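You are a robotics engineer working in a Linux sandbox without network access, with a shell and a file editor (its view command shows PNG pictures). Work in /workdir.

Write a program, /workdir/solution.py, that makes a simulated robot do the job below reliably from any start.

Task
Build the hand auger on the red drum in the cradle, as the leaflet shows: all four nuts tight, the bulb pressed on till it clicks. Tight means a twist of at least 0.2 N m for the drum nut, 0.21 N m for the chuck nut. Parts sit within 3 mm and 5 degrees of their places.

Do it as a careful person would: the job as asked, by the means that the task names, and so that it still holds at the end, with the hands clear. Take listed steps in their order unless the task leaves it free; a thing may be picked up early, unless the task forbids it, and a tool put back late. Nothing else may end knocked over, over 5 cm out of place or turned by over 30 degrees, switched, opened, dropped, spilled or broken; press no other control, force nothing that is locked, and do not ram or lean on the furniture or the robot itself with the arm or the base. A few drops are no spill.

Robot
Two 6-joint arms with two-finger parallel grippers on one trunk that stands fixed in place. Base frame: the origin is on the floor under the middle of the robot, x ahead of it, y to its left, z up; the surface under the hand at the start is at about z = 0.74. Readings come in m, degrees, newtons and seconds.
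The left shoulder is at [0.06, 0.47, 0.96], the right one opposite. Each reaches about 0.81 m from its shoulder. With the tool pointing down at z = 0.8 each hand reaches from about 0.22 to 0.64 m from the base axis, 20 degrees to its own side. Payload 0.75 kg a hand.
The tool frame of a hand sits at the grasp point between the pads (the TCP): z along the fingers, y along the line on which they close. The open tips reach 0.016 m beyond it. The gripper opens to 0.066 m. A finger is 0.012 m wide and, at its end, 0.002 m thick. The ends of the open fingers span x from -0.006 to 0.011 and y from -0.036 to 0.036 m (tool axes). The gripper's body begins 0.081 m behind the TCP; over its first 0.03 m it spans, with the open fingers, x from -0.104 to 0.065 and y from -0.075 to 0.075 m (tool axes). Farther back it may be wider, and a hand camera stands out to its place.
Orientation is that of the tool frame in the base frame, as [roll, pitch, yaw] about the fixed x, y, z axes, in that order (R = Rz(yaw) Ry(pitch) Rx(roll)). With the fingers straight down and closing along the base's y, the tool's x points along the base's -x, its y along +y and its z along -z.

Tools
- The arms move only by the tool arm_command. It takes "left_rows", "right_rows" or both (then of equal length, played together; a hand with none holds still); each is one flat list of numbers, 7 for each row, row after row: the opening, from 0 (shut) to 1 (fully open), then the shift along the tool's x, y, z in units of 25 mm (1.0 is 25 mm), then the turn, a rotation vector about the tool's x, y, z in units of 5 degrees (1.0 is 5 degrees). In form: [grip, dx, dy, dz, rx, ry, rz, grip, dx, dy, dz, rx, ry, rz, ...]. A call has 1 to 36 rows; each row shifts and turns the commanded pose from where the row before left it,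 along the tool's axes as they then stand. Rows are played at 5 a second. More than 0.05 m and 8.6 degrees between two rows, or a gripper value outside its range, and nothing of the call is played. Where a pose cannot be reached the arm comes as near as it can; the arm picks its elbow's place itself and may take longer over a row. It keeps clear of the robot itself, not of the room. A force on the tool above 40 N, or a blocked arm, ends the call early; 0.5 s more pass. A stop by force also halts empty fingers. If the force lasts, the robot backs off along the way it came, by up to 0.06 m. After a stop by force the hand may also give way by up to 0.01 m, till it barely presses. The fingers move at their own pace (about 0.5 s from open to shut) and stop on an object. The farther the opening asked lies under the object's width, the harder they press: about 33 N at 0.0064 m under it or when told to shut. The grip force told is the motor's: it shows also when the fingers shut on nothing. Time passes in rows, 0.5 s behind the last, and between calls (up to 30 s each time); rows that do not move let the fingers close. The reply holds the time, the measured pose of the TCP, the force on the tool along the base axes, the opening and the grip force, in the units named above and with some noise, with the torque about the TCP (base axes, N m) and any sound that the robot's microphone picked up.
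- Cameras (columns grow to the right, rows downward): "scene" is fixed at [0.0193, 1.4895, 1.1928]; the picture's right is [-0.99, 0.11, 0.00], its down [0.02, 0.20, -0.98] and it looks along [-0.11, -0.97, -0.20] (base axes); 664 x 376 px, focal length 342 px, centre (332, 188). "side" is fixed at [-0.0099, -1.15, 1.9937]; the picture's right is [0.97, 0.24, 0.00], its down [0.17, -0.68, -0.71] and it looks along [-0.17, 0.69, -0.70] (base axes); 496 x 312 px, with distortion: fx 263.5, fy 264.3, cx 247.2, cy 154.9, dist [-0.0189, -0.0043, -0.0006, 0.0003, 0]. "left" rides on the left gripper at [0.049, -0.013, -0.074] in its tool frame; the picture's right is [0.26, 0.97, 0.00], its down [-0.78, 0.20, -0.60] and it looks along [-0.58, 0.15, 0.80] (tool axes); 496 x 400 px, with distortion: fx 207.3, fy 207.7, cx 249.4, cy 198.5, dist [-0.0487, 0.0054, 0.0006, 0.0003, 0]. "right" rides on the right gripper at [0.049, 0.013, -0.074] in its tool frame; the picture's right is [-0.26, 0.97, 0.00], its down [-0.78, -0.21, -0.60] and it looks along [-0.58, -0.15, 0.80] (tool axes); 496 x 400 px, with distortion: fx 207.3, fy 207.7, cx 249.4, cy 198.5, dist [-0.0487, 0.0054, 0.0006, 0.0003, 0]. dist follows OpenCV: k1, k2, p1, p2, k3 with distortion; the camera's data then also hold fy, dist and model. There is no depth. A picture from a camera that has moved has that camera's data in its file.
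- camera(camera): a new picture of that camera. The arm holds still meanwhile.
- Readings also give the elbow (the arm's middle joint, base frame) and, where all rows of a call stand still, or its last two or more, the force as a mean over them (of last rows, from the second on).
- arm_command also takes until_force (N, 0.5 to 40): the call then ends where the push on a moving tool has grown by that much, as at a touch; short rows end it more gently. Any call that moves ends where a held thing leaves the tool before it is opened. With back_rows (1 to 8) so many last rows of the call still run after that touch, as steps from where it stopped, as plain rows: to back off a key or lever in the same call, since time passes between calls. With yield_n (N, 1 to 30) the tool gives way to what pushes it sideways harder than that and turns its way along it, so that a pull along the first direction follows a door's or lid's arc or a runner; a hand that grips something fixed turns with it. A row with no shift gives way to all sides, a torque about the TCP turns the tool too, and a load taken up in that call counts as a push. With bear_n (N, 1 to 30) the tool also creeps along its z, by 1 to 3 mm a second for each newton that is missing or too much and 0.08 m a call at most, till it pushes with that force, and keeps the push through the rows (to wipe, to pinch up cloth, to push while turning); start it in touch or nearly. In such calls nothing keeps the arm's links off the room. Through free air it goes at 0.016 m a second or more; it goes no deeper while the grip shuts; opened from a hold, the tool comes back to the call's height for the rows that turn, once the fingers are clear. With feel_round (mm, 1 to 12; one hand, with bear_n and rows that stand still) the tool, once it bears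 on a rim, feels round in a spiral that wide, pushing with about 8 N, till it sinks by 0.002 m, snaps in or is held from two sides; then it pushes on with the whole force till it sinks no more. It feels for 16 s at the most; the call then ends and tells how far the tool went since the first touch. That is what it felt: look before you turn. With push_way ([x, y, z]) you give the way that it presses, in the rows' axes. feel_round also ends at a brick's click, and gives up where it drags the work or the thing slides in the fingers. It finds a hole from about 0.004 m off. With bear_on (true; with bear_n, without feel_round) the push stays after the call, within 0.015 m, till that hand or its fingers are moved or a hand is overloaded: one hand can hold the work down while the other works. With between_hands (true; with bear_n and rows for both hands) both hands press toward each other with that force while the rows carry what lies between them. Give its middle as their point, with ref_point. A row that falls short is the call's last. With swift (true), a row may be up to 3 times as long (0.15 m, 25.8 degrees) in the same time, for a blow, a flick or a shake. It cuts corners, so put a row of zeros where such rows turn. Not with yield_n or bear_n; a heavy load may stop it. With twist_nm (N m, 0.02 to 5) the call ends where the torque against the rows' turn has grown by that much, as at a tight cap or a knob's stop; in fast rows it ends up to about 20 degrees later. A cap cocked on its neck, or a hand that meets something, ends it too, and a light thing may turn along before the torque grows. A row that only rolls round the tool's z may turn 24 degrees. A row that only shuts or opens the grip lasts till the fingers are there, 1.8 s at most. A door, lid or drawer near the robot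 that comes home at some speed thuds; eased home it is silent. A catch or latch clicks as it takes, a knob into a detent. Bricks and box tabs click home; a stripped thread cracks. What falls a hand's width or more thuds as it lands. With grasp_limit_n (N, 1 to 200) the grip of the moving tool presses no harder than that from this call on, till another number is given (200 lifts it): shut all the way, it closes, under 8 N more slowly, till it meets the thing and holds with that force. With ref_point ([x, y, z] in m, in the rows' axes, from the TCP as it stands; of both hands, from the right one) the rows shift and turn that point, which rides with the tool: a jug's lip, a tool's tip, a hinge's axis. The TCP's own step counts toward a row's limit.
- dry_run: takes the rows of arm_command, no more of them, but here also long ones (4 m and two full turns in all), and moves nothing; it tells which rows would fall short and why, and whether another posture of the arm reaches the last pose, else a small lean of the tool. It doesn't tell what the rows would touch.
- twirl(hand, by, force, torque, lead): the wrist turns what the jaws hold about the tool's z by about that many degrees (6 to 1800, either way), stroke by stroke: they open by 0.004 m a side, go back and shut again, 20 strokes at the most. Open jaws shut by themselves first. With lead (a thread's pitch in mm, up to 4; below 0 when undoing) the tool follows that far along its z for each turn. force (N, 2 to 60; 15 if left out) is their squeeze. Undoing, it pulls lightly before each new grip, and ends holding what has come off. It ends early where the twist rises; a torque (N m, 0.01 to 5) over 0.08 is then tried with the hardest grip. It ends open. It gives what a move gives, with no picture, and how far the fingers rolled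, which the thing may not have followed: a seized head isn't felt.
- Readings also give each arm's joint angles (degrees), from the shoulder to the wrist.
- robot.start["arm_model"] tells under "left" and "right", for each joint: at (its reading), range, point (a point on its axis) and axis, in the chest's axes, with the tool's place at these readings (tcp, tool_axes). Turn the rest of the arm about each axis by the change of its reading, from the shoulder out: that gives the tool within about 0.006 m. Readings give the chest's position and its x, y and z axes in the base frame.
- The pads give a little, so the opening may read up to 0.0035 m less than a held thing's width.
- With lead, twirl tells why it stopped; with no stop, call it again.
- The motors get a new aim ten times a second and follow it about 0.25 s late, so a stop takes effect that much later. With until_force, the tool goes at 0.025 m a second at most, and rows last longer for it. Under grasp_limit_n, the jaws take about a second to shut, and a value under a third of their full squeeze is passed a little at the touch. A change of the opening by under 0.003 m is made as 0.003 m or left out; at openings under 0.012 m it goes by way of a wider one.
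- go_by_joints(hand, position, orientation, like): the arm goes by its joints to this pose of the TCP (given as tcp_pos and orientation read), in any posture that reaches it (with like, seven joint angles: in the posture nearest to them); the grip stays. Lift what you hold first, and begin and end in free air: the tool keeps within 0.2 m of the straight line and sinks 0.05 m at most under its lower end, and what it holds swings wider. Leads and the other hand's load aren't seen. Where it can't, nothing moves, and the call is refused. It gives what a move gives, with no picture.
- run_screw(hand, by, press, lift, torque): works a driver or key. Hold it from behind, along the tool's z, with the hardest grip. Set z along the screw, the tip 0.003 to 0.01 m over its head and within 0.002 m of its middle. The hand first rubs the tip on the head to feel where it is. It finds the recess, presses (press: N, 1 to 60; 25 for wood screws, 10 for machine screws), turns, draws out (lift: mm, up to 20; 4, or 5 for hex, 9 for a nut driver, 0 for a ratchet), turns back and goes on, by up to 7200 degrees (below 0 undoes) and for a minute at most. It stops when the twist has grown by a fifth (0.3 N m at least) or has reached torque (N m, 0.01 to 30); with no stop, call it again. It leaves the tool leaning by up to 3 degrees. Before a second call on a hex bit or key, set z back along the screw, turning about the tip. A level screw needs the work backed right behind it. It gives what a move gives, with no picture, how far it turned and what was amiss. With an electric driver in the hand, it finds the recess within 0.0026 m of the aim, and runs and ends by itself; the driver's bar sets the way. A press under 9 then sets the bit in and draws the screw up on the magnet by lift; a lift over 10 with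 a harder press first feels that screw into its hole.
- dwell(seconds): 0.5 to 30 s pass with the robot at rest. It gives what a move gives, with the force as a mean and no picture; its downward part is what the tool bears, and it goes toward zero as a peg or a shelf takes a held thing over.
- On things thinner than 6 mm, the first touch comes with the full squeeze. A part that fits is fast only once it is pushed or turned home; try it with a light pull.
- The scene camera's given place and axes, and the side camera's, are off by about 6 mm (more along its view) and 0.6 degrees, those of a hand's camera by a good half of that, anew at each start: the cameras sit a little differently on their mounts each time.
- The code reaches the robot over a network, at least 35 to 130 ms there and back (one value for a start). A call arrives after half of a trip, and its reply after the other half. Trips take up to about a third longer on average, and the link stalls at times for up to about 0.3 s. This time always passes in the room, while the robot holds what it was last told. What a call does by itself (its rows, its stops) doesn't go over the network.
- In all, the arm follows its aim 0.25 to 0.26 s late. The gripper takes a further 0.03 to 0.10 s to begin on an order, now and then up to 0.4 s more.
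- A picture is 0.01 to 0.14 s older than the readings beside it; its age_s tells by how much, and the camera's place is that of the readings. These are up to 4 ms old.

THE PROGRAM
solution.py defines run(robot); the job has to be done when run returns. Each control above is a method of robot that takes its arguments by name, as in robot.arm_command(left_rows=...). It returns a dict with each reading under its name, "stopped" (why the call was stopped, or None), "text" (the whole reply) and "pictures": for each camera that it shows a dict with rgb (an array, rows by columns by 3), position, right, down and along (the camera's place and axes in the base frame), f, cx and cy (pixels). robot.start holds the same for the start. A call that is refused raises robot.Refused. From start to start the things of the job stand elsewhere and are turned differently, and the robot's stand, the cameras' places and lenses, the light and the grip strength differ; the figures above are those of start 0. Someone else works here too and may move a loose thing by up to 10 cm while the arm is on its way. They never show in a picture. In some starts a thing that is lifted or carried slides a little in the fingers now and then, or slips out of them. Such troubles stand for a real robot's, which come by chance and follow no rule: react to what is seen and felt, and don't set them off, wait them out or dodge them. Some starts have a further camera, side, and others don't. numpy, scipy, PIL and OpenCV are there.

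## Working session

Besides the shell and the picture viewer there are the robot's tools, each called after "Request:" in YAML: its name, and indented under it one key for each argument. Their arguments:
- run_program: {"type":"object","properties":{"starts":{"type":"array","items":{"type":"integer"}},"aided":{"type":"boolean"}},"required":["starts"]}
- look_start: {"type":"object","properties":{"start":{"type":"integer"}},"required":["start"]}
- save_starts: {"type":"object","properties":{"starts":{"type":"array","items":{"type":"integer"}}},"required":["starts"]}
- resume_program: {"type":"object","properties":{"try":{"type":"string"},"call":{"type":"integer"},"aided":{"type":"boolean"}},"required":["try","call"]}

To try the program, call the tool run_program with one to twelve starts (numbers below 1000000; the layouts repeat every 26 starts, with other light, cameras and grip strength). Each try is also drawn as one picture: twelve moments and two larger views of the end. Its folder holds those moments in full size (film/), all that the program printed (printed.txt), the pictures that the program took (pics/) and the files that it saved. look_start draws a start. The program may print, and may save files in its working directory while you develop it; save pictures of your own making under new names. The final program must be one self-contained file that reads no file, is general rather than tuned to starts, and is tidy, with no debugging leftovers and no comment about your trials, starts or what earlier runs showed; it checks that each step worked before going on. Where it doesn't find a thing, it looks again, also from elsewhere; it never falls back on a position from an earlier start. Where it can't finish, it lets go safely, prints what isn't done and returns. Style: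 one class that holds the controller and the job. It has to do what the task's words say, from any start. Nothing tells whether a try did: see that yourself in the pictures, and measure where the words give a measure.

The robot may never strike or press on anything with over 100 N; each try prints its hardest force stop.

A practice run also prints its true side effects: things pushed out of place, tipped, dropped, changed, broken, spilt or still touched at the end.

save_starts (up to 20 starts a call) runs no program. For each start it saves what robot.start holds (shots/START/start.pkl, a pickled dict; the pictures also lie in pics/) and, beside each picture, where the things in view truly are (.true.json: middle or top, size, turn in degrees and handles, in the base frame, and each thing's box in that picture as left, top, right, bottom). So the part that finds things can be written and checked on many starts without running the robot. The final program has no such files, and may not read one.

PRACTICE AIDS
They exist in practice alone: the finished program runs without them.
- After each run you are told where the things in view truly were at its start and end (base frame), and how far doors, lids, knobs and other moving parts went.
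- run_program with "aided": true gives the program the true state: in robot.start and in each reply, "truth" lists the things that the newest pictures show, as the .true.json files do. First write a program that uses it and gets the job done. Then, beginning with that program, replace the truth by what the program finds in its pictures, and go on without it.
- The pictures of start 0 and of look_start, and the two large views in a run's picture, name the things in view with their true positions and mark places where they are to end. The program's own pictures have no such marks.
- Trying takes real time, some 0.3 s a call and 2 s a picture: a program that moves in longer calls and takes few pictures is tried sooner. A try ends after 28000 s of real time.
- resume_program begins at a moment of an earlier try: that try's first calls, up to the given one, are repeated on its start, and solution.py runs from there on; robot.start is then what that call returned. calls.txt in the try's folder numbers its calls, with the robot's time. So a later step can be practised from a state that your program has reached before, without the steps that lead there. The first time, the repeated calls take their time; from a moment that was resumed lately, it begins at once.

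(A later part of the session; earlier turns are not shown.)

```bash
cd /workdir; cat dev/harness.py dev/shapes.py dev/hand.py dev/space.py dev/sight.py
```

```text
import os; os.environ["OMP_NUM_THREADS"]=os.environ["OPENBLAS_NUM_THREADS"]="1"

import pickle, time, sys, os, json, glob, traceback
np.set_printoptions(precision=2, suppress=True, linewidth=170)
KINDS = {k.name: k for k in (DRUM, COIL, COVER, RING, GRIP, COLLET, NUT, CHUCK, BULB)}
NAMES = {'auger drum': DRUM, 'cable coil': COIL, 'drum cover': COVER, 'thrust ring': RING, 'pistol grip': GRIP, 'cable collet': COLLET,
         'drum nut': NUT, 'chuck nut': CHUCK, 'auger bulb': BULB}
def notes(j): return [l for l in j.reply['text'].split('\n') if l and not l.startswith(('left_', 'right_', 'chest', 'clock', 'left joints', 'right joints', 'taken', 'stopped', 'stops so'))]
class Spy:
    def __init__(s, robot, calls=0):
        s.robot = robot; s.start = robot.start; s.Refused = robot.Refused; s.calls = calls; s.log = []; s.truth = robot.start.get('truth'); s.tag = ''
    def __getattr__(s, name):
        def call(**kw):
            r = getattr(s.robot, name)(**kw); s.calls += 1
            if r.get('truth') is not None and name == 'camera': s.truth = r['truth']
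            s.log.append(dict(n=s.calls, name=name, kw=kw, tag=s.tag, r={k: v for k, v in r.items() if k not in ('pictures',)}))
            if r.get('stopped'): print(f'  [{s.calls}] stopped:', r['stopped'][:100], flush=True)
            elif name != 'camera' and 'short' in r.get('text', ''): print(f'  [{s.calls}] short:', [l[:150] for l in r['text'].split('\n') if 'short' in l], flush=True)
            for l in r.get('text', '').split('\n'):
                if 'sound' in l or 'heard' in l: print(f'  [{s.calls}]', l[:150], flush=True)
            return r
        return call
def mm(v): return (np.asarray(v) * 1000).round(1)
def r2(v): return np.round(v, 2)
def union(truths):
    out = []
    for T in truths:
        for t in T or []:
            if not any(o['name'] == t['name'] and np.allclose(o['centre'], t['centre'], atol=.004) for o in out): out.append(t)
    return out
def mid(k, p): return carry(p, UP * k.posts[:, 4].max() / 2)
def place_of(t):
    k = NAMES[t['name']]; c = np.array(t['centre']); p = np.r_[c[:2], t['foot_top_z'][0]]; yaw = t['yaw']
    if k is DRUM: return pose([c[0] - .012, c[1], RIM])
    if k is COVER: yaw += 90; p -= polar(.012, yaw)
    if k is GRIP: p -= polar(.0475, yaw)
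    if t['tilt'] > 60: R = max((turn('z', yaw) @ turn('x', s * t['tilt']) for s in (1, -1)), key=lambda R: R[:2, 2] @ ((-1, -1) if k is COLLET else (1, 1))); return pose(c - R[:, 2] * t['size'][2] / 2, R)
    return pose(p, turn('z', yaw))
class Dev(Job):
    count = 0
    def __init__(s, robot):
        s.t0 = time.time(); s.c0 = time.process_time(); super().__init__(Spy(robot))
    def look(s, arm):
        v = super().look(arm); v.n = s.robot.calls; v.tag = s.robot.tag; v.truth = s.robot.truth
        w = Bag(**vars(v)); w.rgb = v.rgb.astype(np.uint8); w.arm = arm.name; w.screens = None; w.tool = s.tool(arm); w.mount = arm.mount; w.offsets = arm.offsets
        w.things = [(t.kind.name, t.place.copy()) for t in s.things]; w.held = arm.held and (arm.held.kind.name, arm.held.grasp.copy())
        with open('views.pkl', 'ab') as f: pickle.dump(w, f)
        return v
    def say(s, *a): print(f'[{s.robot.calls} {s.reply["clock"]:.0f}s {time.time() - s.t0:.0f} {time.process_time() - s.c0:.0f}]', *a, flush=True)
    def dump(s): pickle.dump(s.robot.log, open('log.pkl', 'wb'))
    def mark(s, name):
        d = {k: v for k, v in vars(s).items() if k not in ('robot', 'reply', 'clutter')}; d['clutter'] = np.clip(s.clutter * 2000, -100, 127).round().astype(np.int8)
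        import zlib; open(f'state_{name}.pkl', 'wb').write(zlib.compress(pickle.dumps((s.robot.calls, d)), 1)); s.say('MARK', name); s.dump()
    @classmethod
    def resume(c, robot, path):
        import zlib; s = c.__new__(c); calls, d = pickle.loads(zlib.decompress(open(path, 'rb').read())); vars(s).update(d); s.clutter = s.clutter.astype(np.float32) / 2000
        s.robot = Spy(robot, calls); s.t0 = time.time(); s.c0 = time.process_time(); s.sense(robot.start); s.drum.kind = DRUM
        for t, st in zip(s.parts, STEPS):
            t.kind, t.step = st.kind, st
            if hasattr(t, 'hold'): t.hold = min(t.kind.holds, key=lambda w: abs(w.tools - t.hold.tools).sum())
        return s
    def thing(s, kind, k=0): return [t for t in s.parts if t.kind is kind][k]
    def near(s, kind, at, T=None):
        c = [t for t in T or s.robot.truth or [] if NAMES.get(t['name']) is kind]
        return min(c, key=lambda t: np.linalg.norm(np.array(t['centre']) - at)) if c else None
    def tru(s, kind, at):
        t = s.near(kind, at); return t and (t['centre'], t['yaw'], t['tilt'])
    def err(s, thing, T=None):
        if thing.place is None: return 'NONE'
        t = s.near(thing.kind, thing.place[:3, 3], T); up = round(np.degrees(np.arccos(np.clip(thing.place[2, 2], -1, 1))))
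        return (f'up{up} ' if up > 3 else '') + (f'e{mm(mid(thing.kind, thing.place) - mid(thing.kind, place_of(t))).round()}' + (f' tilt{t["tilt"]}' if t['tilt'] > 3 else '') if t else '')
    def persist(s, action, *things):
        name = f'{s.count:02d}{action.__name__}'; s.robot.tag = name; s.say('=====', name, *[t.kind.name for t in things])
        def noisy(*a):
            try: return action(*a)
            except (Trouble, s.robot.Refused) as e: s.say('TROUBLE', e, [f.name for f in traceback.extract_tb(e.__traceback__)][1:]); raise
        r = super().persist(noisy, *things); s.count += 1; s.mark(name[:2]); return r
    def steps(s): return super().steps()[s.count:getattr(s, 'upto', None)]
    def recover(s):
        e = sys.exc_info()[1]; s.say('recover', e or '', [a.held and a.held.kind.name for a in s.arms]); return super().recover()
    def find_drum(s, views):
        super().find_drum(views); s.say('drum', s.err(s.drum, union([v.truth for v in views])), s.drum.place is not None and (mm(s.drum.place[:3, 3]), r2(heading(s.drum.place[:3, 0]))), len(s.sightings))
    def locate(s, views):
        r = super().locate(views); T = union([v.truth for v in views][::-1])
        s.say('locate', len(views), ' | '.join(f'{t.kind.name} {t.rating:.2f} {s.err(t, T)}' for t in s.parts if t.seat is None)); return r
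    def find(s, thing):
        p = thing.place; super().find(thing); s.say('find', thing.kind.name, 'moved', p is not None and mm((thing.place - p)[:3, 3]).round(), r2(thing.rating), s.err(thing))
    def plan(s, thing, goal, *a):
        r = super().plan(thing, goal, *a); W = thing.place @ r.grasp
        s.say('plan', thing.kind.name, mm(thing.place[:3, 3]).round(), r.arm.name, 'cost', r2(r.cost), 'hold', [w is r.way for w in thing.kind.holds].index(True), 'tilt', round(np.degrees(np.arctan2(W[2, 0], W[2, 2])) % 360 - 180), 'az', round(wrap(heading(W[:3, 1]) - 90)), 'direct' if r.target is goal else ('via', mm(r.target.place[:3, 3]), r2(r.target.place[:3, 2]))); return r
    def confirm(s, thing, views, reach, least):
        p = thing.place[:3, 3]; f = refine(thing.kind, thing.place, views, reach); r = super().confirm(thing, views, reach, least); s.say('  confirm', r, mm(f.place[:3, 3] - p), r2(f.scores), s.err(thing)); return r
    def gauge_grasp(s, arm):
        r = super().gauge_grasp(arm); f = arm.held.fit; W = s.tool(arm) @ arm.held.grasp
        s.say('  grasp', mm(f.x[:3]), f.x[3:].round(1), r2(f.score), 'open', arm.opening, s.reply[arm.name + '_grip_force'], 'lean', np.degrees(W[:2, 2]).round(1), s.err(Bag(kind=arm.held.kind, place=W))); return r
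    def inspect(s, arm, witness=None, part=None):
        f = super().inspect(arm, witness, part); x = f.x
        s.say('  inspect', mm(x[:3]), x[3:6].round(1), 'cable', mm(x[6:8]), *(('part', mm(x[8:11]), x[11:14].round(1)) if arm.held else ()), *(('wit', mm(x[14:17])) if witness else ()), r2(f.scores), *(('seat', mm(part.seat[2, 3]), s.tru(part.kind, part.place[:3, 3])) if part else ())); return f
    def settle(s, arm, tool, point=PAD, *a, **k):
        r = super().settle(arm, tool, point, *a, **k); s.last_settle = mm(s.miss(arm, tool, point)[:3]); return r
    def lower(s, arm, goal, point, *a):
        r = super().lower(arm, goal, point, *a); s.say('  lower', s.last_settle if hasattr(s, 'last_settle') else '', '->', mm(s.miss(arm, goal, point)[:3]), 'foot z', mm((s.tool(arm) @ arm.held.grasp)[2, 3] - s.drum.place[2, 3]), 'F', s.reply[arm.name + '_force']); return r
    def bring(s, arm, goal):
        r = super().bring(arm, goal); s.say('  bring az', round(heading(s.tool(arm)[:3, 1]) - 90), 'q', arm.q.round(), 'turned', round(heading(r[:3, 0]))); return r
    def wrench(s, arm, thing, path, push, rows, idle):
        r = super().wrench(arm, thing, path, push, rows, idle); s.say('  wrench', r2(r), 'idle', r2(idle[[0, -1]]), s.last_open); return r
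    def twist(s, arm):
        s.last_open = arm.opening; return super().twist(arm)
    last_open = 0
    def plan_roll(s, thing):
        r = super().plan_roll(thing); s.say('  plan roll', r[0].name, r2(r[1:])); return r
    def plan_pinch(s, *a):
        r = super().plan_pinch(*a); s.say('  plan pinch', r2(r[0]), *((r[1].name, r[2], r[3][[0, -1]].round()) if len(r) > 1 else ())); return r
def run(robot):
    out = sys.stdout; sys.stdout = open('out.txt', 'w', buffering=1)
    j = begin(robot)
    try: main(j)
    except Exception: traceback.print_exc(file=sys.stdout); print('CRASH', file=out)
    finally: j.dump(); j.say('end'); sys.stdout = out; print('steps done', j.count)


# ---------------------------------------------------------------- the parts (mm, from the middle of each one's foot)

RIM, STUD_CIRCLE, HOVER, MARGIN = 0.803, 82.0, 0.04, 0.012
NUT_SEAT, STUD_TOP, COLLAR, SHOULDER, NECK_TOP, CABLE_TOP = 0.0043, 0.0193, 0.0547, 0.1105, 0.1259, 0.177
LUGS, HANDLE, CABLE_SLACK = (0, 120, 240), -112, {'cover': 0.6 * MM, 'collet': 0.25 * MM}
TILTS, AZIMUTHS = np.arange(-45, 141, 5), np.arange(0, 360, 5)
ATTITUDES = np.array([[attitude(azimuth, tilt) for azimuth in AZIMUTHS] for tilt in TILTS])
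USUAL = np.tile(((TILTS >= 10) & (TILTS <= 55))[:, None], (2, 1, 1))


def lug(azimuth, low, high):
    outline = [(65.6, 11.7), (65.6, -11.7)] + [polar(9.7, angle)[:2] + [STUD_CIRCLE, 0] for angle in (-90, -45, 0, 45, 90)]
    return hull([turn('z', azimuth) @ [x, y, z] for x, y in outline for z in (low, high)])


def hold(height, width, pad=PAD, aside=0, out=0):
    """A way to grip a part: across a width, with a point of the pads at a height on its axis, aside from that or out along x.

    It lists the tool's poses in the part's frame, by tilt and azimuth.
    """
    points = np.array([polar(aside, azimuth + 90, height) + [out, 0, 0] for azimuth in AZIMUTHS]) * MM
    return Bag(tools=pose(points - ATTITUDES @ pad, ATTITUDES), width=width * MM, pad=pad, aside=aside)


def misses(points, posts):
    radial = np.hypot(points[:, :1] - posts[:, 0], points[:, 1:2] - posts[:, 1]) - posts[:, 2]
    return np.maximum(radial, np.maximum(points[:, 2:] - posts[:, 4], posts[:, 3] - points[:, 2:])).min() > 0.003


def kind(name, shape, posts, holds=(), tilt=35, period=0, weight=0.0, least=0.45):
    """A kind of part.

    Posts are upright cylinders (x, y, radius, foot, top) that hold it, for keeping clear. It is built in with the first of its
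    holds, best with the hand at that tilt; the others get it out of tight places. It looks the same after a turn by its period.
    A close look must rate it at least so well.
    """
    posts = np.array(posts, float) * MM
    for way in holds:
        body = np.vstack([hand_points(1, way.width + MARGIN), BODY_POINTS[-1][-60:]])
        way.clear = np.array([[bool(way.aside) or misses(carry(tool, body), posts) for tool in row[:None if period == 360 else 1]]
                              for row in way.tools])
    return Bag(name=name, shape=shape, posts=posts, holds=holds, width=holds and holds[0].width, tilt=tilt, period=period,
               weight=weight, least=least, bulk=posts[0, 2] + 0.02 * (period == 360))


def around(radius, low, high):
    return [(*polar(STUD_CIRCLE, azimuth)[:2], radius, low, high) for azimuth in LUGS]


DRUM = kind('drum',
            [lathe([(0, -18.5), (66.9, -18.5), (66.9, 0), (64.7, 0), (64.7, -16.5), (0, -16.5)])]
            + [lug(azimuth, -5.5, 0) for azimuth in LUGS]
            + [lathe([(0, 0), (2.65, 0), (2.65, 18.6), (1.95, 19.3), (0, 19.3)], polar(STUD_CIRCLE, azimuth)) for azimuth in LUGS],
            [(0, 0, 67, -19, 0), (0, 0, 57, -63, -19)] + around(11, -6, 0) + around(3, 0, 19.5)
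            + [(x, y, 22, -63, -19) for x in (-37, 37) for y in (-37, 37)]
            + [(x, y, 19, -63, -54) for x in (-26, 0, 26) for y in (-62, 62)], period=120)
COIL = kind('coil',
            [lathe([(38.6, 0), (59.4, 0), (61.2, 1.7), (61.2, 28.6), (59.4, 30.3), (38.6, 30.3)]),
             lathe([(0, 58), (2.6, 58), (2.6, 196), (0, 196)])],
            [(0, 0, 64, 0, 31), (0, 0, 40, 30, 42), (0, 0, 20, 30, 54), (0, 0, 3.2, 0, 196)],
            [hold(175, 5.2)], tilt=25, weight=5.2, least=0.38)
CABLE = COIL.shape[1:]
COVER = kind('cover',
             [lathe([(0, 0), (67, 0), (67, 15.3), (18.5, 50.3), (18.5, 54.7), (12.1, 54.7), (12.1, 110.5), (9.6, 110.5),
                     (9.6, 125.9), (4, 125.9), (4, 90), (0, 90)])]
             + [lug(azimuth, 0, 4.3) for azimuth in LUGS]
             + [lathe([(0, 4.3), (3.4, 4.3), (3.4, 4.31), (0, 4.31)], polar(STUD_CIRCLE, azimuth)) for azimuth in LUGS],
             [(0, 0, radius, 0, 15.3 + 0.72 * (68.5 - radius)) for radius in (67, 64, 61, 57, 53, 48, 43, 37, 31, 24)]
             + [(0, 0, 18.5, 0, 55), (0, 0, 12.1, 0, 111), (0, 0, 9.6, 0, 126)] + around(10, 0, 4.5),
             [hold(97, 24.2)], tilt=45, period=120, weight=1.0)
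RING = kind('ring', [lathe([(12.7, 0), (21, 0), (21, 8.3), (12.7, 8.3)])], [(0, 0, 21, 0, 8.5)],
            [hold(6.5, 42, NIP), hold(7, 8.3, NIP, 16.8), hold(7, 8.3, NIP, -16.8)], tilt=45)
GRIP = kind('grip',
            [lathe([(12.9, 0), (19.1, 0), (19.1, 45), (12.9, 45)]),
             hull([(x, side * y, z) for x, low, high in ((16.5, 11.6, 42.4), (114.5, 0, 25.7)) for side in (1, -1)
                   for y, z in ((11.3, low + 1.5), (11.3, high - 1.5), (9.8, low), (9.8, high))])],
            [(0, 0, 19.3, 0, 45.5)] + [(x, 0, 13, 13 - 0.13 * x, 46 - 0.16 * x) for x in range(26, 110, 10)],
            [hold(28, 38.2), hold(25, 22.6, out=55), hold(18, 22.6, out=95)], tilt=42, period=360, weight=0.8)
COLLET = kind('collet', [lathe([(3.2, 0), (7.9, 0), (7.9, 9.3), (6.4, 14), (3.2, 14)])], [(0, 0, 8, 0, 14)],
              [hold(7, 15.8, NIP)], tilt=40)
NUT = kind('nut', [lathe([(3.2, 0), (6.4, 0), (6.4, 5.7), (11.6, 5.7), (12.45, 6.5), (12.45, 14.1), (11.6, 15), (3.2, 15)])],
           [(0, 0, 12.5, 5.7, 15), (0, 0, 6.5, 0, 6)], [hold(13, 24.9, NIP)])
CHUCK = kind('chuck', [lathe([(3.8, 0), (15.1, 0), (16, 0.9), (16, 28.8), (8.9, 35.9), (3.8, 35.9)])],
             [(0, 0, 16, 0, 31), (0, 0, 12, 0, 36)], [hold(19, 32), hold(25, 32, NIP)], tilt=40, least=0.3)
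BULB = kind('bulb', [lathe([(0, 0), (6.7, 0), (6.7, 12.7), (5.3, 12.7), (9, 22), (11.5, 30), (10.4, 38), (5.4, 45.1), (0, 45.1)])],
            [(0, 0, 12, 20, 47), (0, 0, 7, 0, 20)], [hold(30, 23), hold(32, 23, NIP)], tilt=40, least=0.33)


def upright(place):
    return place[2, 2] > 0.95


def post_points(posts):
    return np.array([[x, y, 0] + polar(radius, angle, z) for x, y, radius, foot, top in posts for angle in range(0, 360, 20)
                     for z in np.linspace(foot, top, 2 + int((top - foot) / 0.02))])


def posts_of(kind, place):
    """The posts that hold a part at a place."""
    if upright(place):
        middles = carry(place, kind.posts[:, :3] * [1, 1, 0])
        return np.c_[middles[:, :2], kind.posts[:, 2], kind.posts[:, 3:] + place[2, 3]]
    points = carry(place, post_points(kind.posts))
    middle = points[:, :2].mean(0)
    return np.array([[*middle, np.linalg.norm(points[:, :2] - middle, axis=1).max(), TABLE, points[:, 2].max()]])


def step(kind, seat, low, entry, level=0.0):
    """A part's seat in the drum's frame, and the level at which it meets the first tight place.

    It is let go between its seat and low above that, and comes in with its foot at entry.
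    """
    return Bag(kind=kind, seat=seat, low=low, high=entry - seat[2, 3], level=level)


STEPS = [step(COIL, pose(-UP * 0.019), 0, 0.036), step(COVER, pose(), 0, 0.195),
         *[step(NUT, pose(polar(STUD_CIRCLE * MM, azimuth, NUT_SEAT)), 0.007, 0.04) for azimuth in LUGS],
         step(RING, pose(UP * COLLAR), 0.035, 0.192, NECK_TOP),
         step(GRIP, pose(UP * (COLLAR + 0.0083), turn('z', HANDLE)), 0.02, 0.192, NECK_TOP),
         step(COLLET, pose(UP * NECK_TOP), 0, 0.192, CABLE_TOP), step(CHUCK, pose(UP * SHOULDER), 0.008, 0.192, CABLE_TOP - 0.03),
         step(BULB, pose(UP * (CABLE_TOP - 0.0085)), 0, 0.196)]


# ---------------------------------------------------------------- the gripper

FINGERS = [[hull([(x, side * y, z) for x, y, z in [(-3.1, 0, 16), (6.65, 0, 16), (-3.1, 1.9, 16), (6.65, 1.9, 16),
                                                    (-27, 6.6, -50), (22, 6.6, -50), (-27, 31, -50), (20, 31, -50)]]),
            hull([(x, side * y, z) for x, z in [(12, -24), (27, -33), (32, -42), (30, -51), (24, -75), (-22, -75), (-27, -50)]
                  for y in (1.6 - z / 10, 34)])] for side in (1, -1)]
FINGER_EDGES = [[wire([(-3.75, side * 0.13, 14.2), (-19, side * 4.4, -28)], [(-0.7, 0, 16), (4.2, 0, 16)],
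                      [(7.2, side * 3.2, 13.1), (11.7, side * 13.1, -9.2)])] for side in (1, -1)]


def box_points(x, y, z, spacing):
    """Points (m) on the faces of a box whose spans are given in mm."""
    lines = [np.linspace(low, high, int(np.ceil(abs(high - low) / spacing)) + 1) for low, high in (x, y, z)]
    points = np.stack(np.meshgrid(*lines), -1).reshape(-1, 3)
    return points[((points == points.min(0)) | (points == points.max(0))).any(1)] * MM


def finger_points():
    depths = [-75, -50, -33, -20, 16]
    bounds = [(-22, -27, -21, -16.1, -3.1), (24, 32, 27, 13.9, 6.7), (9, 6.6, 4.9, 3.6, 0), (34, 34, 25, 17.9, 1.9)]
    slices = []
    for z in (16, 12, 8, 3, -2, -8, -14, -20, -27, -34, -42, -50, -62, -75):
        x0, x1, y0, y1 = (np.interp(z, depths, bound) for bound in bounds)
        slices.append(box_points((x0, x1), (y0, y1), (z, z), 6 if z > -25 else 11))
    return np.vstack(slices)


FINGER_POINTS = finger_points()
BODY_POINTS = {side: np.vstack([box_points(*spans, 12) for spans in [
    ((-15, 33), (-75, 75), (-105, -75)), ((-40, 25), (-25, 25), (-225, -105)),
    ((-110, -40), (-21, 21), (-140, -85)), ((42, 66), (-24 * side, 0), (-92, -69))]]) for side in (1, -1)}
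FOREARM_RADIUS = 0.042
HAND_BALLS = np.array([(0, 0, 0, 35), (0, 0, -45, 60), (0, 0, -90, 80), (-80, 0, -110, 45), (0, 0, -150, 50), (0, 0, -210, 50)]) * MM
PAD, NIP, TIP = np.array([[1, 0, 7], [3, 0, 12.5], [6.65, 0, 16]]) * MM
FLANK = np.array([0.4, 11.6, -6]) * MM


def hand_points(side, opening):
    finger = FINGER_POINTS + [0, opening / 2, 0]
    return np.vstack([finger, finger * [1, -1, 1], BODY_POINTS[side]])


def finger_places(mount, opening):
    """The poses of the two fingers in the hand camera's frame."""
    return [inverse(mount) @ pose([0, side * opening / 2, 0]) for side in (1, -1)]


def fit_mount(views, mount):
    """The hand camera's true pose on the tool, from pictures of the fingers at several openings, the widest first."""
    def moved(x):
        return nudged(mount, np.r_[x[:3] * MM, x[3:]])

    def layout(x):
        return [(view, shape, place, ()) for view in views
                for shape, place in zip(FINGER_EDGES, finger_places(moved(x), view.opening))]

    wide, narrow = (cv2.GaussianBlur(view.rgb, (0, 0), 1) + 1 for view in views[:2])
    gain = np.median((narrow / wide).reshape(-1, 3), axis=0)
    change = np.minimum(4 * np.linalg.norm(narrow / gain - wide, axis=2), 100).astype(np.float32)
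    tip, seen = np.array([0.002, 0, 0.016]), []
    for view, shape, place, _ in layout(np.zeros(6))[2:4]:
        shift = best_shift(Bag(rgb=cv2.merge([change] * 3)), contour(view, shape, place), 16)[0]
        seen.append(project(view, carry(place, tip)) + shift)
    spread = np.array([3, 3, 3, 0.2, 0.2, 0.2])
    rough = least_squares(lambda x: np.r_[(np.array([project(view, carry(place, tip)) for view, _, place, _ in layout(x)[2:4]])
                                           - seen).ravel(), x / spread], np.zeros(6)).x
    found = fit(layout, 2 * spread, (3, 2, 1.5, 1.2), rough)
    return moved(found.x), found.score


def hand_at(place, point, azimuth, tilt):
    """The tool's pose that has a point of the tool at a place."""
    rotation = attitude(azimuth, tilt)
    return pose(place - rotation @ point, rotation)


def flank_at(place, facing, lean, side):
    """The tool's pose that has a finger's outer flank upright at a place, seen from an azimuth, and leant along it."""
    normal, along = unit(np.array([0, side, 0.441])), unit(np.array([0, -0.441 * side, 1]))
    inward, down = -polar(1, facing), turn('z', facing) @ turn('x', -lean) @ -UP
    rotation = np.c_[inward, down, np.cross(inward, down)] @ np.c_[normal, along, np.cross(normal, along)].T
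    return pose(place - rotation @ (FLANK * [1, side, 1]), rotation)


# ---------------------------------------------------------------- room

GRID_STEP, FAR = 0.004, 0.07
GRID = [np.arange(low, high, GRID_STEP, dtype=np.float32) for low, high in ((0.1, 0.86), (-0.7, 0.7), (0.736, 1.06))]
TABLE = 0.740


def bare_space():
    """Distances, up to FAR, from the robot's stand."""
    return np.repeat(np.minimum(np.maximum(GRID[0][:, None, None] - 0.165, GRID[2] - 0.9), FAR), len(GRID[1]), 1)


def stamp(space, posts):
    """Puts upright cylinders (x, y, radius, foot, top) into a grid of distances."""
    for x, y, radius, foot, top in posts:
        spans = (x - radius, x + radius), (y - radius, y + radius), (foot, top)
        box = tuple(slice(*np.searchsorted(line, (low - FAR, high + FAR))) for line, (low, high) in zip(GRID, spans))
        xs, ys, zs = (line[part] for line, part in zip(GRID, box))
        radial, upright = np.hypot(xs[:, None, None] - x, ys[:, None] - y) - radius, np.maximum(zs - top, foot - zs)
        np.minimum(space[box], np.maximum(radial.astype(np.float32), upright.astype(np.float32)), out=space[box])
    return space


def gaps(space, points):
    """How far each point is from what stands on the table."""
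    cells = (points.reshape(-1, 3) - [line[0] for line in GRID]) / GRID_STEP
    return map_coordinates(space, cells.T, order=1, mode='nearest').reshape(points.shape[:-1])


def clearance(space, places, points):
    """How far some points stay from everything, the table included, at each of some places."""
    points = points @ places[:, :3, :3].transpose(0, 2, 1) + places[:, None, :3, 3]
    return np.minimum(gaps(space, points), points[..., 2] - TABLE).min(1)


def aimed(view, place, shift):
    """A pose swung about the camera so that it moves by some pixels in the picture."""
    middle = place[:3, 3]
    axis = np.cross(unit(middle), rays_of(view, project(view, middle) + shift))
    return pose(rotation=spin(np.degrees(axis))) @ place


def edge_score(view, edges):
    if edges.outer.sum() < 8:
        return 0.0
    offset, trust = match_edges(view, edges, 2)
    return (trust * (abs(offset) < 1.5))[edges.outer].mean()


def sight(view, shape, place, reach, yaws=(0,)):
    """A large thing's pose in the camera's frame, from a guess that may be off by reach pixels and by one of some yaws."""
    edges = contour(view, shape, place, view.screens, 5)
    if len(edges.local) < 20:
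        return Bag(score=0.0)
    place = aimed(view, place, best_shift(view, edges, reach)[0])
    spread = [0.01, 0.01, 0.015, 4, 4, 4]
    for reaches in ((6, 4), (4, 3, 2, 1.5, 1.5)):
        turned = [place @ pose(rotation=turn('z', yaw)) for yaw in yaws]
        place = max(turned, key=lambda guess: edge_score(view, contour(view, shape, guess, view.screens, 4)))
        found = fit(lambda x: [(view, shape, nudged(place, x), view.screens)], spread, reaches)
        found.place = place = nudged(place, found.x)
    return found
```

```bash
cd /workdir; cat dev/scan.py; cat dev/kin.py
```

```text
# ---------------------------------------------------------------- what lies on the table

HIDDEN, BARE, WOOD, RED, BRASS, DARK, LIGHT = range(7)
COLOURS = {name: np.array(weights, np.float32) for names, weights in [
    (('drum', 'cover'), (0, 0, 0, 1, 0, 0, 0)), (('coil', 'grip', 'nut'), (0, 0, 0, 0, 0, 1, 0.45)),
    (('collet',), (0, 0, 0.6, 0.3, 1, 0.25, 0)), (('ring', 'chuck'), (0, 0, 0, 0, 0, 0.2, 1)),
    (('bulb',), (0, 0, 0, 0, 0, 0.6, 1))] for name in names}
BOARD = 0.749
SPOTS = np.stack(np.meshgrid(GRID[0], GRID[1], [np.float32(0)], indexing='ij'), -1)[:, :, 0]


def label(view):
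    """Sorts the pixels by their colour against the table's, which is the commonest greenish one on the table's plane."""
    logs = np.log(cv2.GaussianBlur(view.rgb, (0, 0), 0.8) + 6)
    tones = np.dstack([logs.mean(2), logs[..., 0] - logs[..., 1], logs[..., 2] - logs[..., 1]])
    rows, columns = np.mgrid[2:len(logs):4, 2:logs.shape[1]:4]
    rays = rays_of(view, np.c_[columns.ravel(), rows.ravel()])
    hidden = (np.isfinite(depth_of(view.screens, rays)) | (rays[:, 1] > 0.5)).reshape(rows.shape)
    hidden = cv2.dilate(hidden.astype(np.uint8), np.ones((5, 5)))
    rays = rays @ view.pose[:3, :3].T
    feet = view.pose[:3, 3] + rays * (TABLE - view.pose[2, 3]) / np.minimum(rays[:, 2:], -1e-6)
    some = tones[rows, columns][(hidden == 0) & (abs(feet[:, :2] - [0.47, 0]) < [0.22, 0.36]).all(1).reshape(rows.shape)]
    some = some[(abs(some[:, 1:] + 0.08) < 0.17).all(1)]
    table = np.array([5, -0.08, -0.08])
    if len(some) > 20:
        table = np.median(some[np.argsort(some[:, 1:].sum(1) - 0.05 * some[:, 0])[:len(some) // 3]], 0)
    for radius in (0.03, 0.03, 0.03):
        near = some[np.linalg.norm(some[:, 1:] - table[1:], axis=1) < radius]
        table = np.median(near, 0) if len(near) > 20 else table
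    light, red, blue = np.moveaxis(tones - table, 2, 0)
    rough = np.hypot(cv2.Sobel(light, -1, 1, 0), cv2.Sobel(light, -1, 0, 1)) / 8
    tint = np.hypot(*(cv2.GaussianBlur(cast, (0, 0), 1) for cast in (red, blue)))
    view.labels = np.select(
        [cv2.resize(hidden, logs.shape[1::-1], interpolation=cv2.INTER_NEAREST) > 0, red > 0.55, blue < -0.22 - 0.5 * red,
         (red > 0.17) & (blue < -0.09), light < -0.72, (red + blue > 0.05) & (red - blue < 0.12) | (tint < 0.1) & (rough > 0.08)],
        [HIDDEN, RED, BRASS, WOOD, DARK, LIGHT], BARE).astype(np.uint8)


def votes(views, height):
    """How many of the views see each spot of a level with each label."""
    counts = np.zeros(SPOTS.shape[:2] + (7,), np.float32)
    for view in views:
        points = carry(inverse(view.pose).astype(np.float32), SPOTS + np.float32([0, 0, height]))
        pixels = np.where(points[..., 2:] > 0.4 * np.linalg.norm(points, axis=2, keepdims=True), project(view, points), -9)
        counts += np.eye(7, dtype=np.float32)[cv2.remap(view.labels, pixels.astype(np.float32), None, cv2.INTER_NEAREST)]
    counts[..., HIDDEN] = 0
    return counts


def silhouette(view, kind, place):
    """The window of a picture that holds a part, and the part's pixels in it; None if it is out of view."""
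    seen = inverse(view.pose) @ place
    points = carry(seen, post_points(kind.posts))
    corners = project(view, points[points[:, 2] > 0.4 * np.linalg.norm(points, axis=1)])
    if len(corners):
        low, high = np.maximum(corners.min(0) - 8, 0).astype(int), np.minimum(corners.max(0) + 8, view.labels.shape[::-1]).astype(int)
        stride = 1 + (high - low).max() // 70
        if (high - low).min() > 8:
            window = slice(low[1], high[1], stride), slice(low[0], high[0], stride)
            rows, columns = np.mgrid[window]
            hits = np.isfinite(depth_of([(kind.shape, seen)], rays_of(view, np.c_[columns.ravel(), rows.ravel()])))
            return Bag(window=window, inside=hits.reshape(rows.shape).astype(np.uint8), stride=stride)
    return None


def grown(shown, pixels):
    size = 2 * int(np.ceil(pixels / shown.stride)) + 1
    return cv2.dilate(shown.inside, cv2.getStructuringElement(cv2.MORPH_ELLIPSE, (size, size))) > 0


def likeness(view, kind, place):
    """How much more a part's outline has its colours than a band around it, and the share of it that is in sight."""
    shown = silhouette(view, kind, place)
    if shown is None:
        return 0.0, 0.0
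    labels = view.labels[shown.window]
    inside, band = labels[(shown.inside > 0) & (labels != HIDDEN)], labels[grown(shown, 5) & ~grown(shown, 2) & (labels != HIDDEN)]
    if len(inside) < 12 or len(band) < 6:
        return 0.0, 0.0
    edge = np.r_[shown.inside[[0, -1]].ravel(), shown.inside[:, [0, -1]].ravel()].mean()
    share = len(inside) / shown.inside.sum() * max(1 - 4 * edge, 0)
    return COLOURS[kind.name][inside].mean() - COLOURS[kind.name][band].mean(), share


def blank(view, kind, place):
    """Hides the pixels that a part accounts for."""
    shown = silhouette(view, kind, place)
    if shown:
        box = tuple(slice(part.start, part.stop) for part in shown.window)
        labels = view.labels[box]
        covered = cv2.resize(grown(shown, 2.5).astype(np.uint8), labels.shape[::-1], interpolation=cv2.INTER_NEAREST) > 0
        labels[covered & ((COLOURS[kind.name][labels] > 0.4) | (labels == LIGHT))] = HIDDEN


def rests(kind, toppled):
    """The poses in which a part stands, or else may lie, on a level at the origin."""
    if not toppled:
        return [pose(rotation=turn('z', yaw)) for yaw in np.arange(0, kind.period or 1, 10)]
    top = kind.posts[:, 4].max()
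    if kind is GRIP:
        ways = [turn('z', yaw) @ turn('x', roll) for yaw in range(0, 360, 10) for roll in (90, -90, 180)]
    else:
        ways = [turn('z', yaw) @ turn('y', 76 if kind is BULB else 90) for yaw in range(0, 360, 30)] + [turn('x', 180)]
    return [pose(-(way @ UP * top / 2) * [1, 1, 0] - UP * (post_points(kind.posts) @ way[2]).min(), way) for way in ways]


def within(shape, points):
    """Which points lie in a shape."""
    inside = np.zeros(len(points), bool)
    for solid in shape:
        if solid.outline is None:
            inside |= (points @ solid.planes[:, :3].T + solid.planes[:, 3] < 0).all(1)
            continue
        radii, heights = np.linalg.norm((points - solid.at)[:, :2], axis=1), points[:, 2] - solid.at[2]
        crossed = [((z0 > heights) != (z1 > heights)) & (radii < r0 + (heights - z0) * (r1 - r0) / (z1 - z0))
                   for (r0, z0), (r1, z1) in zip(solid.outline, np.roll(solid.outline, -1, 0)) if z0 != z1]
        inside |= np.sum(crossed, 0) % 2 > 0
    return inside


def candidates(views, kind, toppled, allowed):
    """The places where a part's cross-sections best fit the spots that have its colours, the best first."""
    levels, scores, foot = {}, [], RIM if kind is DRUM else TABLE
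    poses, points = rests(kind, toppled), post_points(kind.posts)
    reach = int(np.linalg.norm(points[:, :2], axis=1).max() / GRID_STEP) + (12 if toppled else 5)
    cells = np.mgrid[-reach:reach + 1, -reach:reach + 1, :1][..., 0].reshape(3, -1).T * GRID_STEP
    for rest in poses:
        top = min(carry(rest, points)[:, 2].max(), 0.046)
        scores.append(0)
        for height in (-0.0175, -0.003) if kind is DRUM else (0.003, 0.003 * (top // 0.006), 0.003 * (top // 0.0035)):
            if height not in levels:
                counts = votes(views, foot + height)
                levels[height] = (counts @ np.sqrt(COLOURS[kind.name]) / (counts.sum(2) + 0.3)) ** 2
            inside = within(kind.shape, carry(inverse(rest), cells + UP * height)).reshape(2 * reach + 1, -1)
            if inside.any():
                band = (distance_transform_edt(~inside) < 3.2) & ~inside
                scores[-1] += cv2.filter2D(levels[height], -1, inside / inside.sum() - band / band.sum()) * allowed
    best, way = np.max(scores, 0), np.argmax(scores, 0)
    peaks = np.argwhere((best == cv2.dilate(best, np.ones((7, 7)))) & (best > max(0.3 * best.max(), 0.06)))
    peaks = sorted(map(tuple, peaks), key=lambda peak: -best[peak])
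    return [pose(SPOTS[peak] + UP * foot) @ poses[way[peak]] for peak in peaks]


def refine(kind, place, views, reach):
    """Fits a resting thing's place, which may be off by some reach, to the edges in some views."""
    anchor, spread = UP * kind.posts[0, 3:].mean(), np.array([4, 4, 3]) * MM
    normal, offset = np.diag(1 / spread ** 2), np.zeros(3)
    for view in views:
        seen = inverse(view.pose) @ place
        edges, middle = contour(view, kind.shape, seen, view.screens), carry(seen, anchor)
        if len(edges.local) > 10:
            scale = view.focal[0] / np.linalg.norm(middle)
            ray = view.pose[:3, :3] @ rays_of(view, project(view, middle) + best_shift(view, edges, max(4, int(reach * scale)))[0])
            across = (np.eye(3) - np.outer(ray, ray)) * scale ** 2
            normal += across
            offset += across @ (view.pose[:3, 3] - carry(place, anchor))

    def moved(x):
        return nudged(place @ pose(anchor), x) @ pose(-anchor)

    lean = 0.3 if upright(place) else 3
    found = fit(lambda x: [(view, kind.shape, inverse(view.pose) @ moved(x), view.screens) for view in views],
                [*spread, lean, lean, 0.001 if abs(place[2, 2]) > 0.95 and not kind.period else 4 + 2 * lean],
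                (4, 3, 2, 1.5, 1.5), np.r_[np.linalg.solve(normal, offset), 0, 0, 0])
    found.place = moved(found.x)
    return found


def best_views(kind, place, views):
    """Up to four of some views that show a part at a place, the fullest and nearest first."""
    shares = np.array([likeness(view, kind, place)[1] for view in views])
    near = [np.linalg.norm(view.pose[:3, 3] - place[:3, 3]) for view in views]
    return [views[k] for k in np.argsort(near - shares)[:4] if shares[k] > 0.5 * shares.max()]


def weigh(kind, place, views):
    """Fits a guess at a part's place to the views that show it best, and rates the outcome by colours and edges."""
    views = best_views(kind, place, views)
    if not views:
        return Bag(rating=0.0, place=place)
    if kind.period:
        middle = pose(carry(place, kind.posts[:, :3].mean(0) * [1, 1, 0]))
        guesses = [middle @ pose(rotation=turn('z', yaw)) @ inverse(middle) @ place
                   for yaw in (range(-60, 60, 6) if kind is COVER else range(-18, 19, 6))]
        place = max(guesses, key=lambda guess: sum(
            best_shift(view, contour(view, kind.shape, inverse(view.pose) @ guess, view.screens, 4), 20)[1] for view in views[:2]))
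    found = refine(kind, place, views, 0.03 if kind.bulk > 0.03 else 0.007)
    colours, shares = np.array([likeness(view, kind, found.place) for view in views]).T
    found.colour = colours @ shares / (shares.sum() + 0.02)
    found.rating = (found.colour + found.score) / 2 - 0.05 * (not upright(place)) - 0.1 * (place[2, 2] < -0.5)
    return found


def table_top(counts):
    """The spots within the table's outline, and those on a board."""
    seen = counts.sum(2) + 0.3
    bare = cv2.morphologyEx((counts[..., BARE] / seen > 0.6).astype(np.uint8), cv2.MORPH_OPEN, np.ones((5, 5)))
    count, pieces, stats, _ = cv2.connectedComponentsWithStats(bare)
    near = np.bincount(pieces[(abs(SPOTS[..., :2] - [0.47, 0]) < [0.2, 0.3]).all(2)], minlength=count)
    bare &= near[pieces] > 0
    wood = (counts[..., WOOD] / seen > 0.6).astype(np.uint8)
    boards = cv2.findContours(cv2.morphologyEx(wood, cv2.MORPH_OPEN, np.ones((7, 7))), cv2.RETR_EXTERNAL, cv2.CHAIN_APPROX_SIMPLE)[0]
    table = cv2.fillConvexPoly(np.zeros_like(bare), cv2.convexHull(cv2.findNonZero(bare)), 1) if bare.any() else bare
    return table > 0, (cv2.fillPoly(np.zeros_like(bare), [cv2.convexHull(board) for board in boards], 1) > 0) & (table > 0)


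def clutter_of(views, allowed, boards):
    """A grid of distances from the boards and from whatever else the views cannot see past; that is taken to taper upward."""
    solid, tops = allowed.copy(), np.zeros(allowed.shape, np.float32)
    for height in TABLE + np.arange(0.008, 0.1, 0.008):
        counts = votes(views, height)
        solid &= counts[..., RED:].sum(2) > 5 * counts[..., BARE:RED].sum(2) + 1
        tops[solid] = height + 0.006 if height < TABLE + 0.09 else 1.05
    solid = cv2.morphologyEx((tops > 0).astype(np.uint8), cv2.MORPH_OPEN, np.ones((2, 2))) > 0
    tops = np.maximum(np.minimum(tops, TABLE + 0.035 + 1.3 * GRID_STEP * distance_transform_edt(solid)) * solid, BOARD * boards)
    space = bare_space()
    for top in np.r_[BOARD, TABLE + np.arange(0.014, 0.06, 0.008), TABLE + np.arange(0.07, 0.3, 0.025)]:
        if (tops >= top - 0.004).any():
            aside = (distance_transform_edt(tops < top - 0.004) - 0.5) * GRID_STEP
            np.minimum(space, np.maximum(aside[..., None], GRID[2] - top).astype(np.float32), out=space)
    return space


# ---------------------------------------------------------------- the arms

UPPER_ARM, FOREARM, HAND = np.array([0.0595, 0.0, 0.3]), 0.3, 0.1997
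LOWEST = np.array([-105, -50, 16, -170, 8, -172.0])
HIGHEST = np.array([105, 68, 145, 170, 123, 172.0])
STIFFNESS = np.array([1.9, 1.9, 3.3, 0.7, 1.1, 0.4])
FRICTION = np.array([0.28, 2.2, 1.6, 0.1, 0.24, 0.05])
IDLE_TORQUE = np.array([0, -0.6, -0.1, 0, 0, 0])
SAG = np.array([0, 2.3, 0.7, 1.0, -1.0, 0])
ONSET = np.array([0.05, 0.03, 0.2, 0.3, 0.3, 0.3])
DOWN = np.diag([-1.0, 1.0, -1.0])
OPENING = 0.066


def chain(arm, q):
    """The elbow, the wrist, the six joint axes and the tool's pose at some joint angles."""
    waist = turn('z', q[0])
    elbow = arm.shoulder + waist @ turn('y', q[1]) @ UPPER_ARM
    forearm = waist @ turn('y', q[1] + q[2]) @ turn('z', q[3])
    wrist = elbow + FOREARM * forearm[:, 2]
    tool = forearm @ turn('y', q[4]) @ turn('z', q[5])
    axes = np.array([UP, waist[:, 1], waist[:, 1], forearm[:, 2], forearm[:, 1], tool[:, 2]])
    return elbow, wrist, axes, pose(wrist + HAND * tool[:, 2], tool)


def forward(arm, q):
    return chain(arm, q)[3]


def jacobian(arm, q, point=(0, 0, 0)):
    """Shift (m) of a point of the tool and turn (degrees) of the tool for a degree of each joint."""
    elbow, wrist, axes, tool = chain(arm, q)
    levers = carry(tool, point) - np.array([arm.shoulder, arm.shoulder, elbow, wrist, wrist, wrist])
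    return np.vstack([np.radians(np.cross(axes, levers)).T, axes.T])


def backward(arm, tool):
    """Joint angles for a tool pose, or for each in a list; they are not numbers where the arm is too short."""
    x, y, z = (tool[..., :3, 3] - HAND * tool[..., :3, 2] - arm.shoulder).T
    upper, kink = np.linalg.norm(UPPER_ARM), np.arctan2(UPPER_ARM[0], UPPER_ARM[2])
    cosine = (x * x + y * y + z * z - upper ** 2 - FOREARM ** 2) / (2 * upper * FOREARM)
    bend, waist = np.arccos(np.where(abs(cosine) < 1, cosine, np.nan)), np.arctan2(y, x)
    lean = np.arctan2(np.hypot(x, y), z) - np.arctan2(FOREARM * np.sin(bend), upper + FOREARM * cosine)
    c, s, axes = np.cos(waist), np.sin(waist), tool[..., :3, :3].T
    out, aside = c * axes[:, 0] + s * axes[:, 1], c * axes[:, 1] - s * axes[:, 0]
    c, s = np.cos(lean + bend), np.sin(lean + bend)
    under, along = c * out - s * axes[:, 2], s * out + c * axes[:, 2]
    return np.degrees([waist, lean - kink, bend + kink, np.arctan2(aside[2], under[2]), np.arccos(np.clip(along[2], -1, 1)),
                       np.arctan2(along[1], -along[0])]).T


def strain(q):
    """How badly an arm does fine work at some joint angles: stretched, with a straight wrist or near a joint's end."""
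    cost = np.maximum(45 - q[..., 2], 0) / 15 + np.maximum(30 - q[..., 4], 0) / 10 + abs(q[..., 3]) / 120
    cost = cost + np.maximum(abs(q) - HIGHEST + 12, 0)[..., 3:].sum(-1) / 6
    return np.where(((LOWEST < q) & (q < HIGHEST)).all(-1), cost, np.inf)


def attitude(azimuth, tilt, roll=0.0):
    """A tool that points down, leant by tilt so that its fingers point toward the azimuth, then rolled."""
    return turn('z', azimuth) @ turn('y', -tilt) @ DOWN @ turn('z', roll)


def between(a, b, share):
    change = spin_of(b[:3, :3] @ a[:3, :3].T)
    return nudged(a, share * np.r_[b[:3, 3] - a[:3, 3], change])


def apart(a, b):
    """Distance (m) and angle (degrees) between two poses."""
    cosine = (np.trace(a[:3, :3].T @ b[:3, :3]) - 1) / 2
    return np.linalg.norm(a[:3, 3] - b[:3, 3]), np.degrees(np.arccos(np.clip(cosine, -1, 1)))
```

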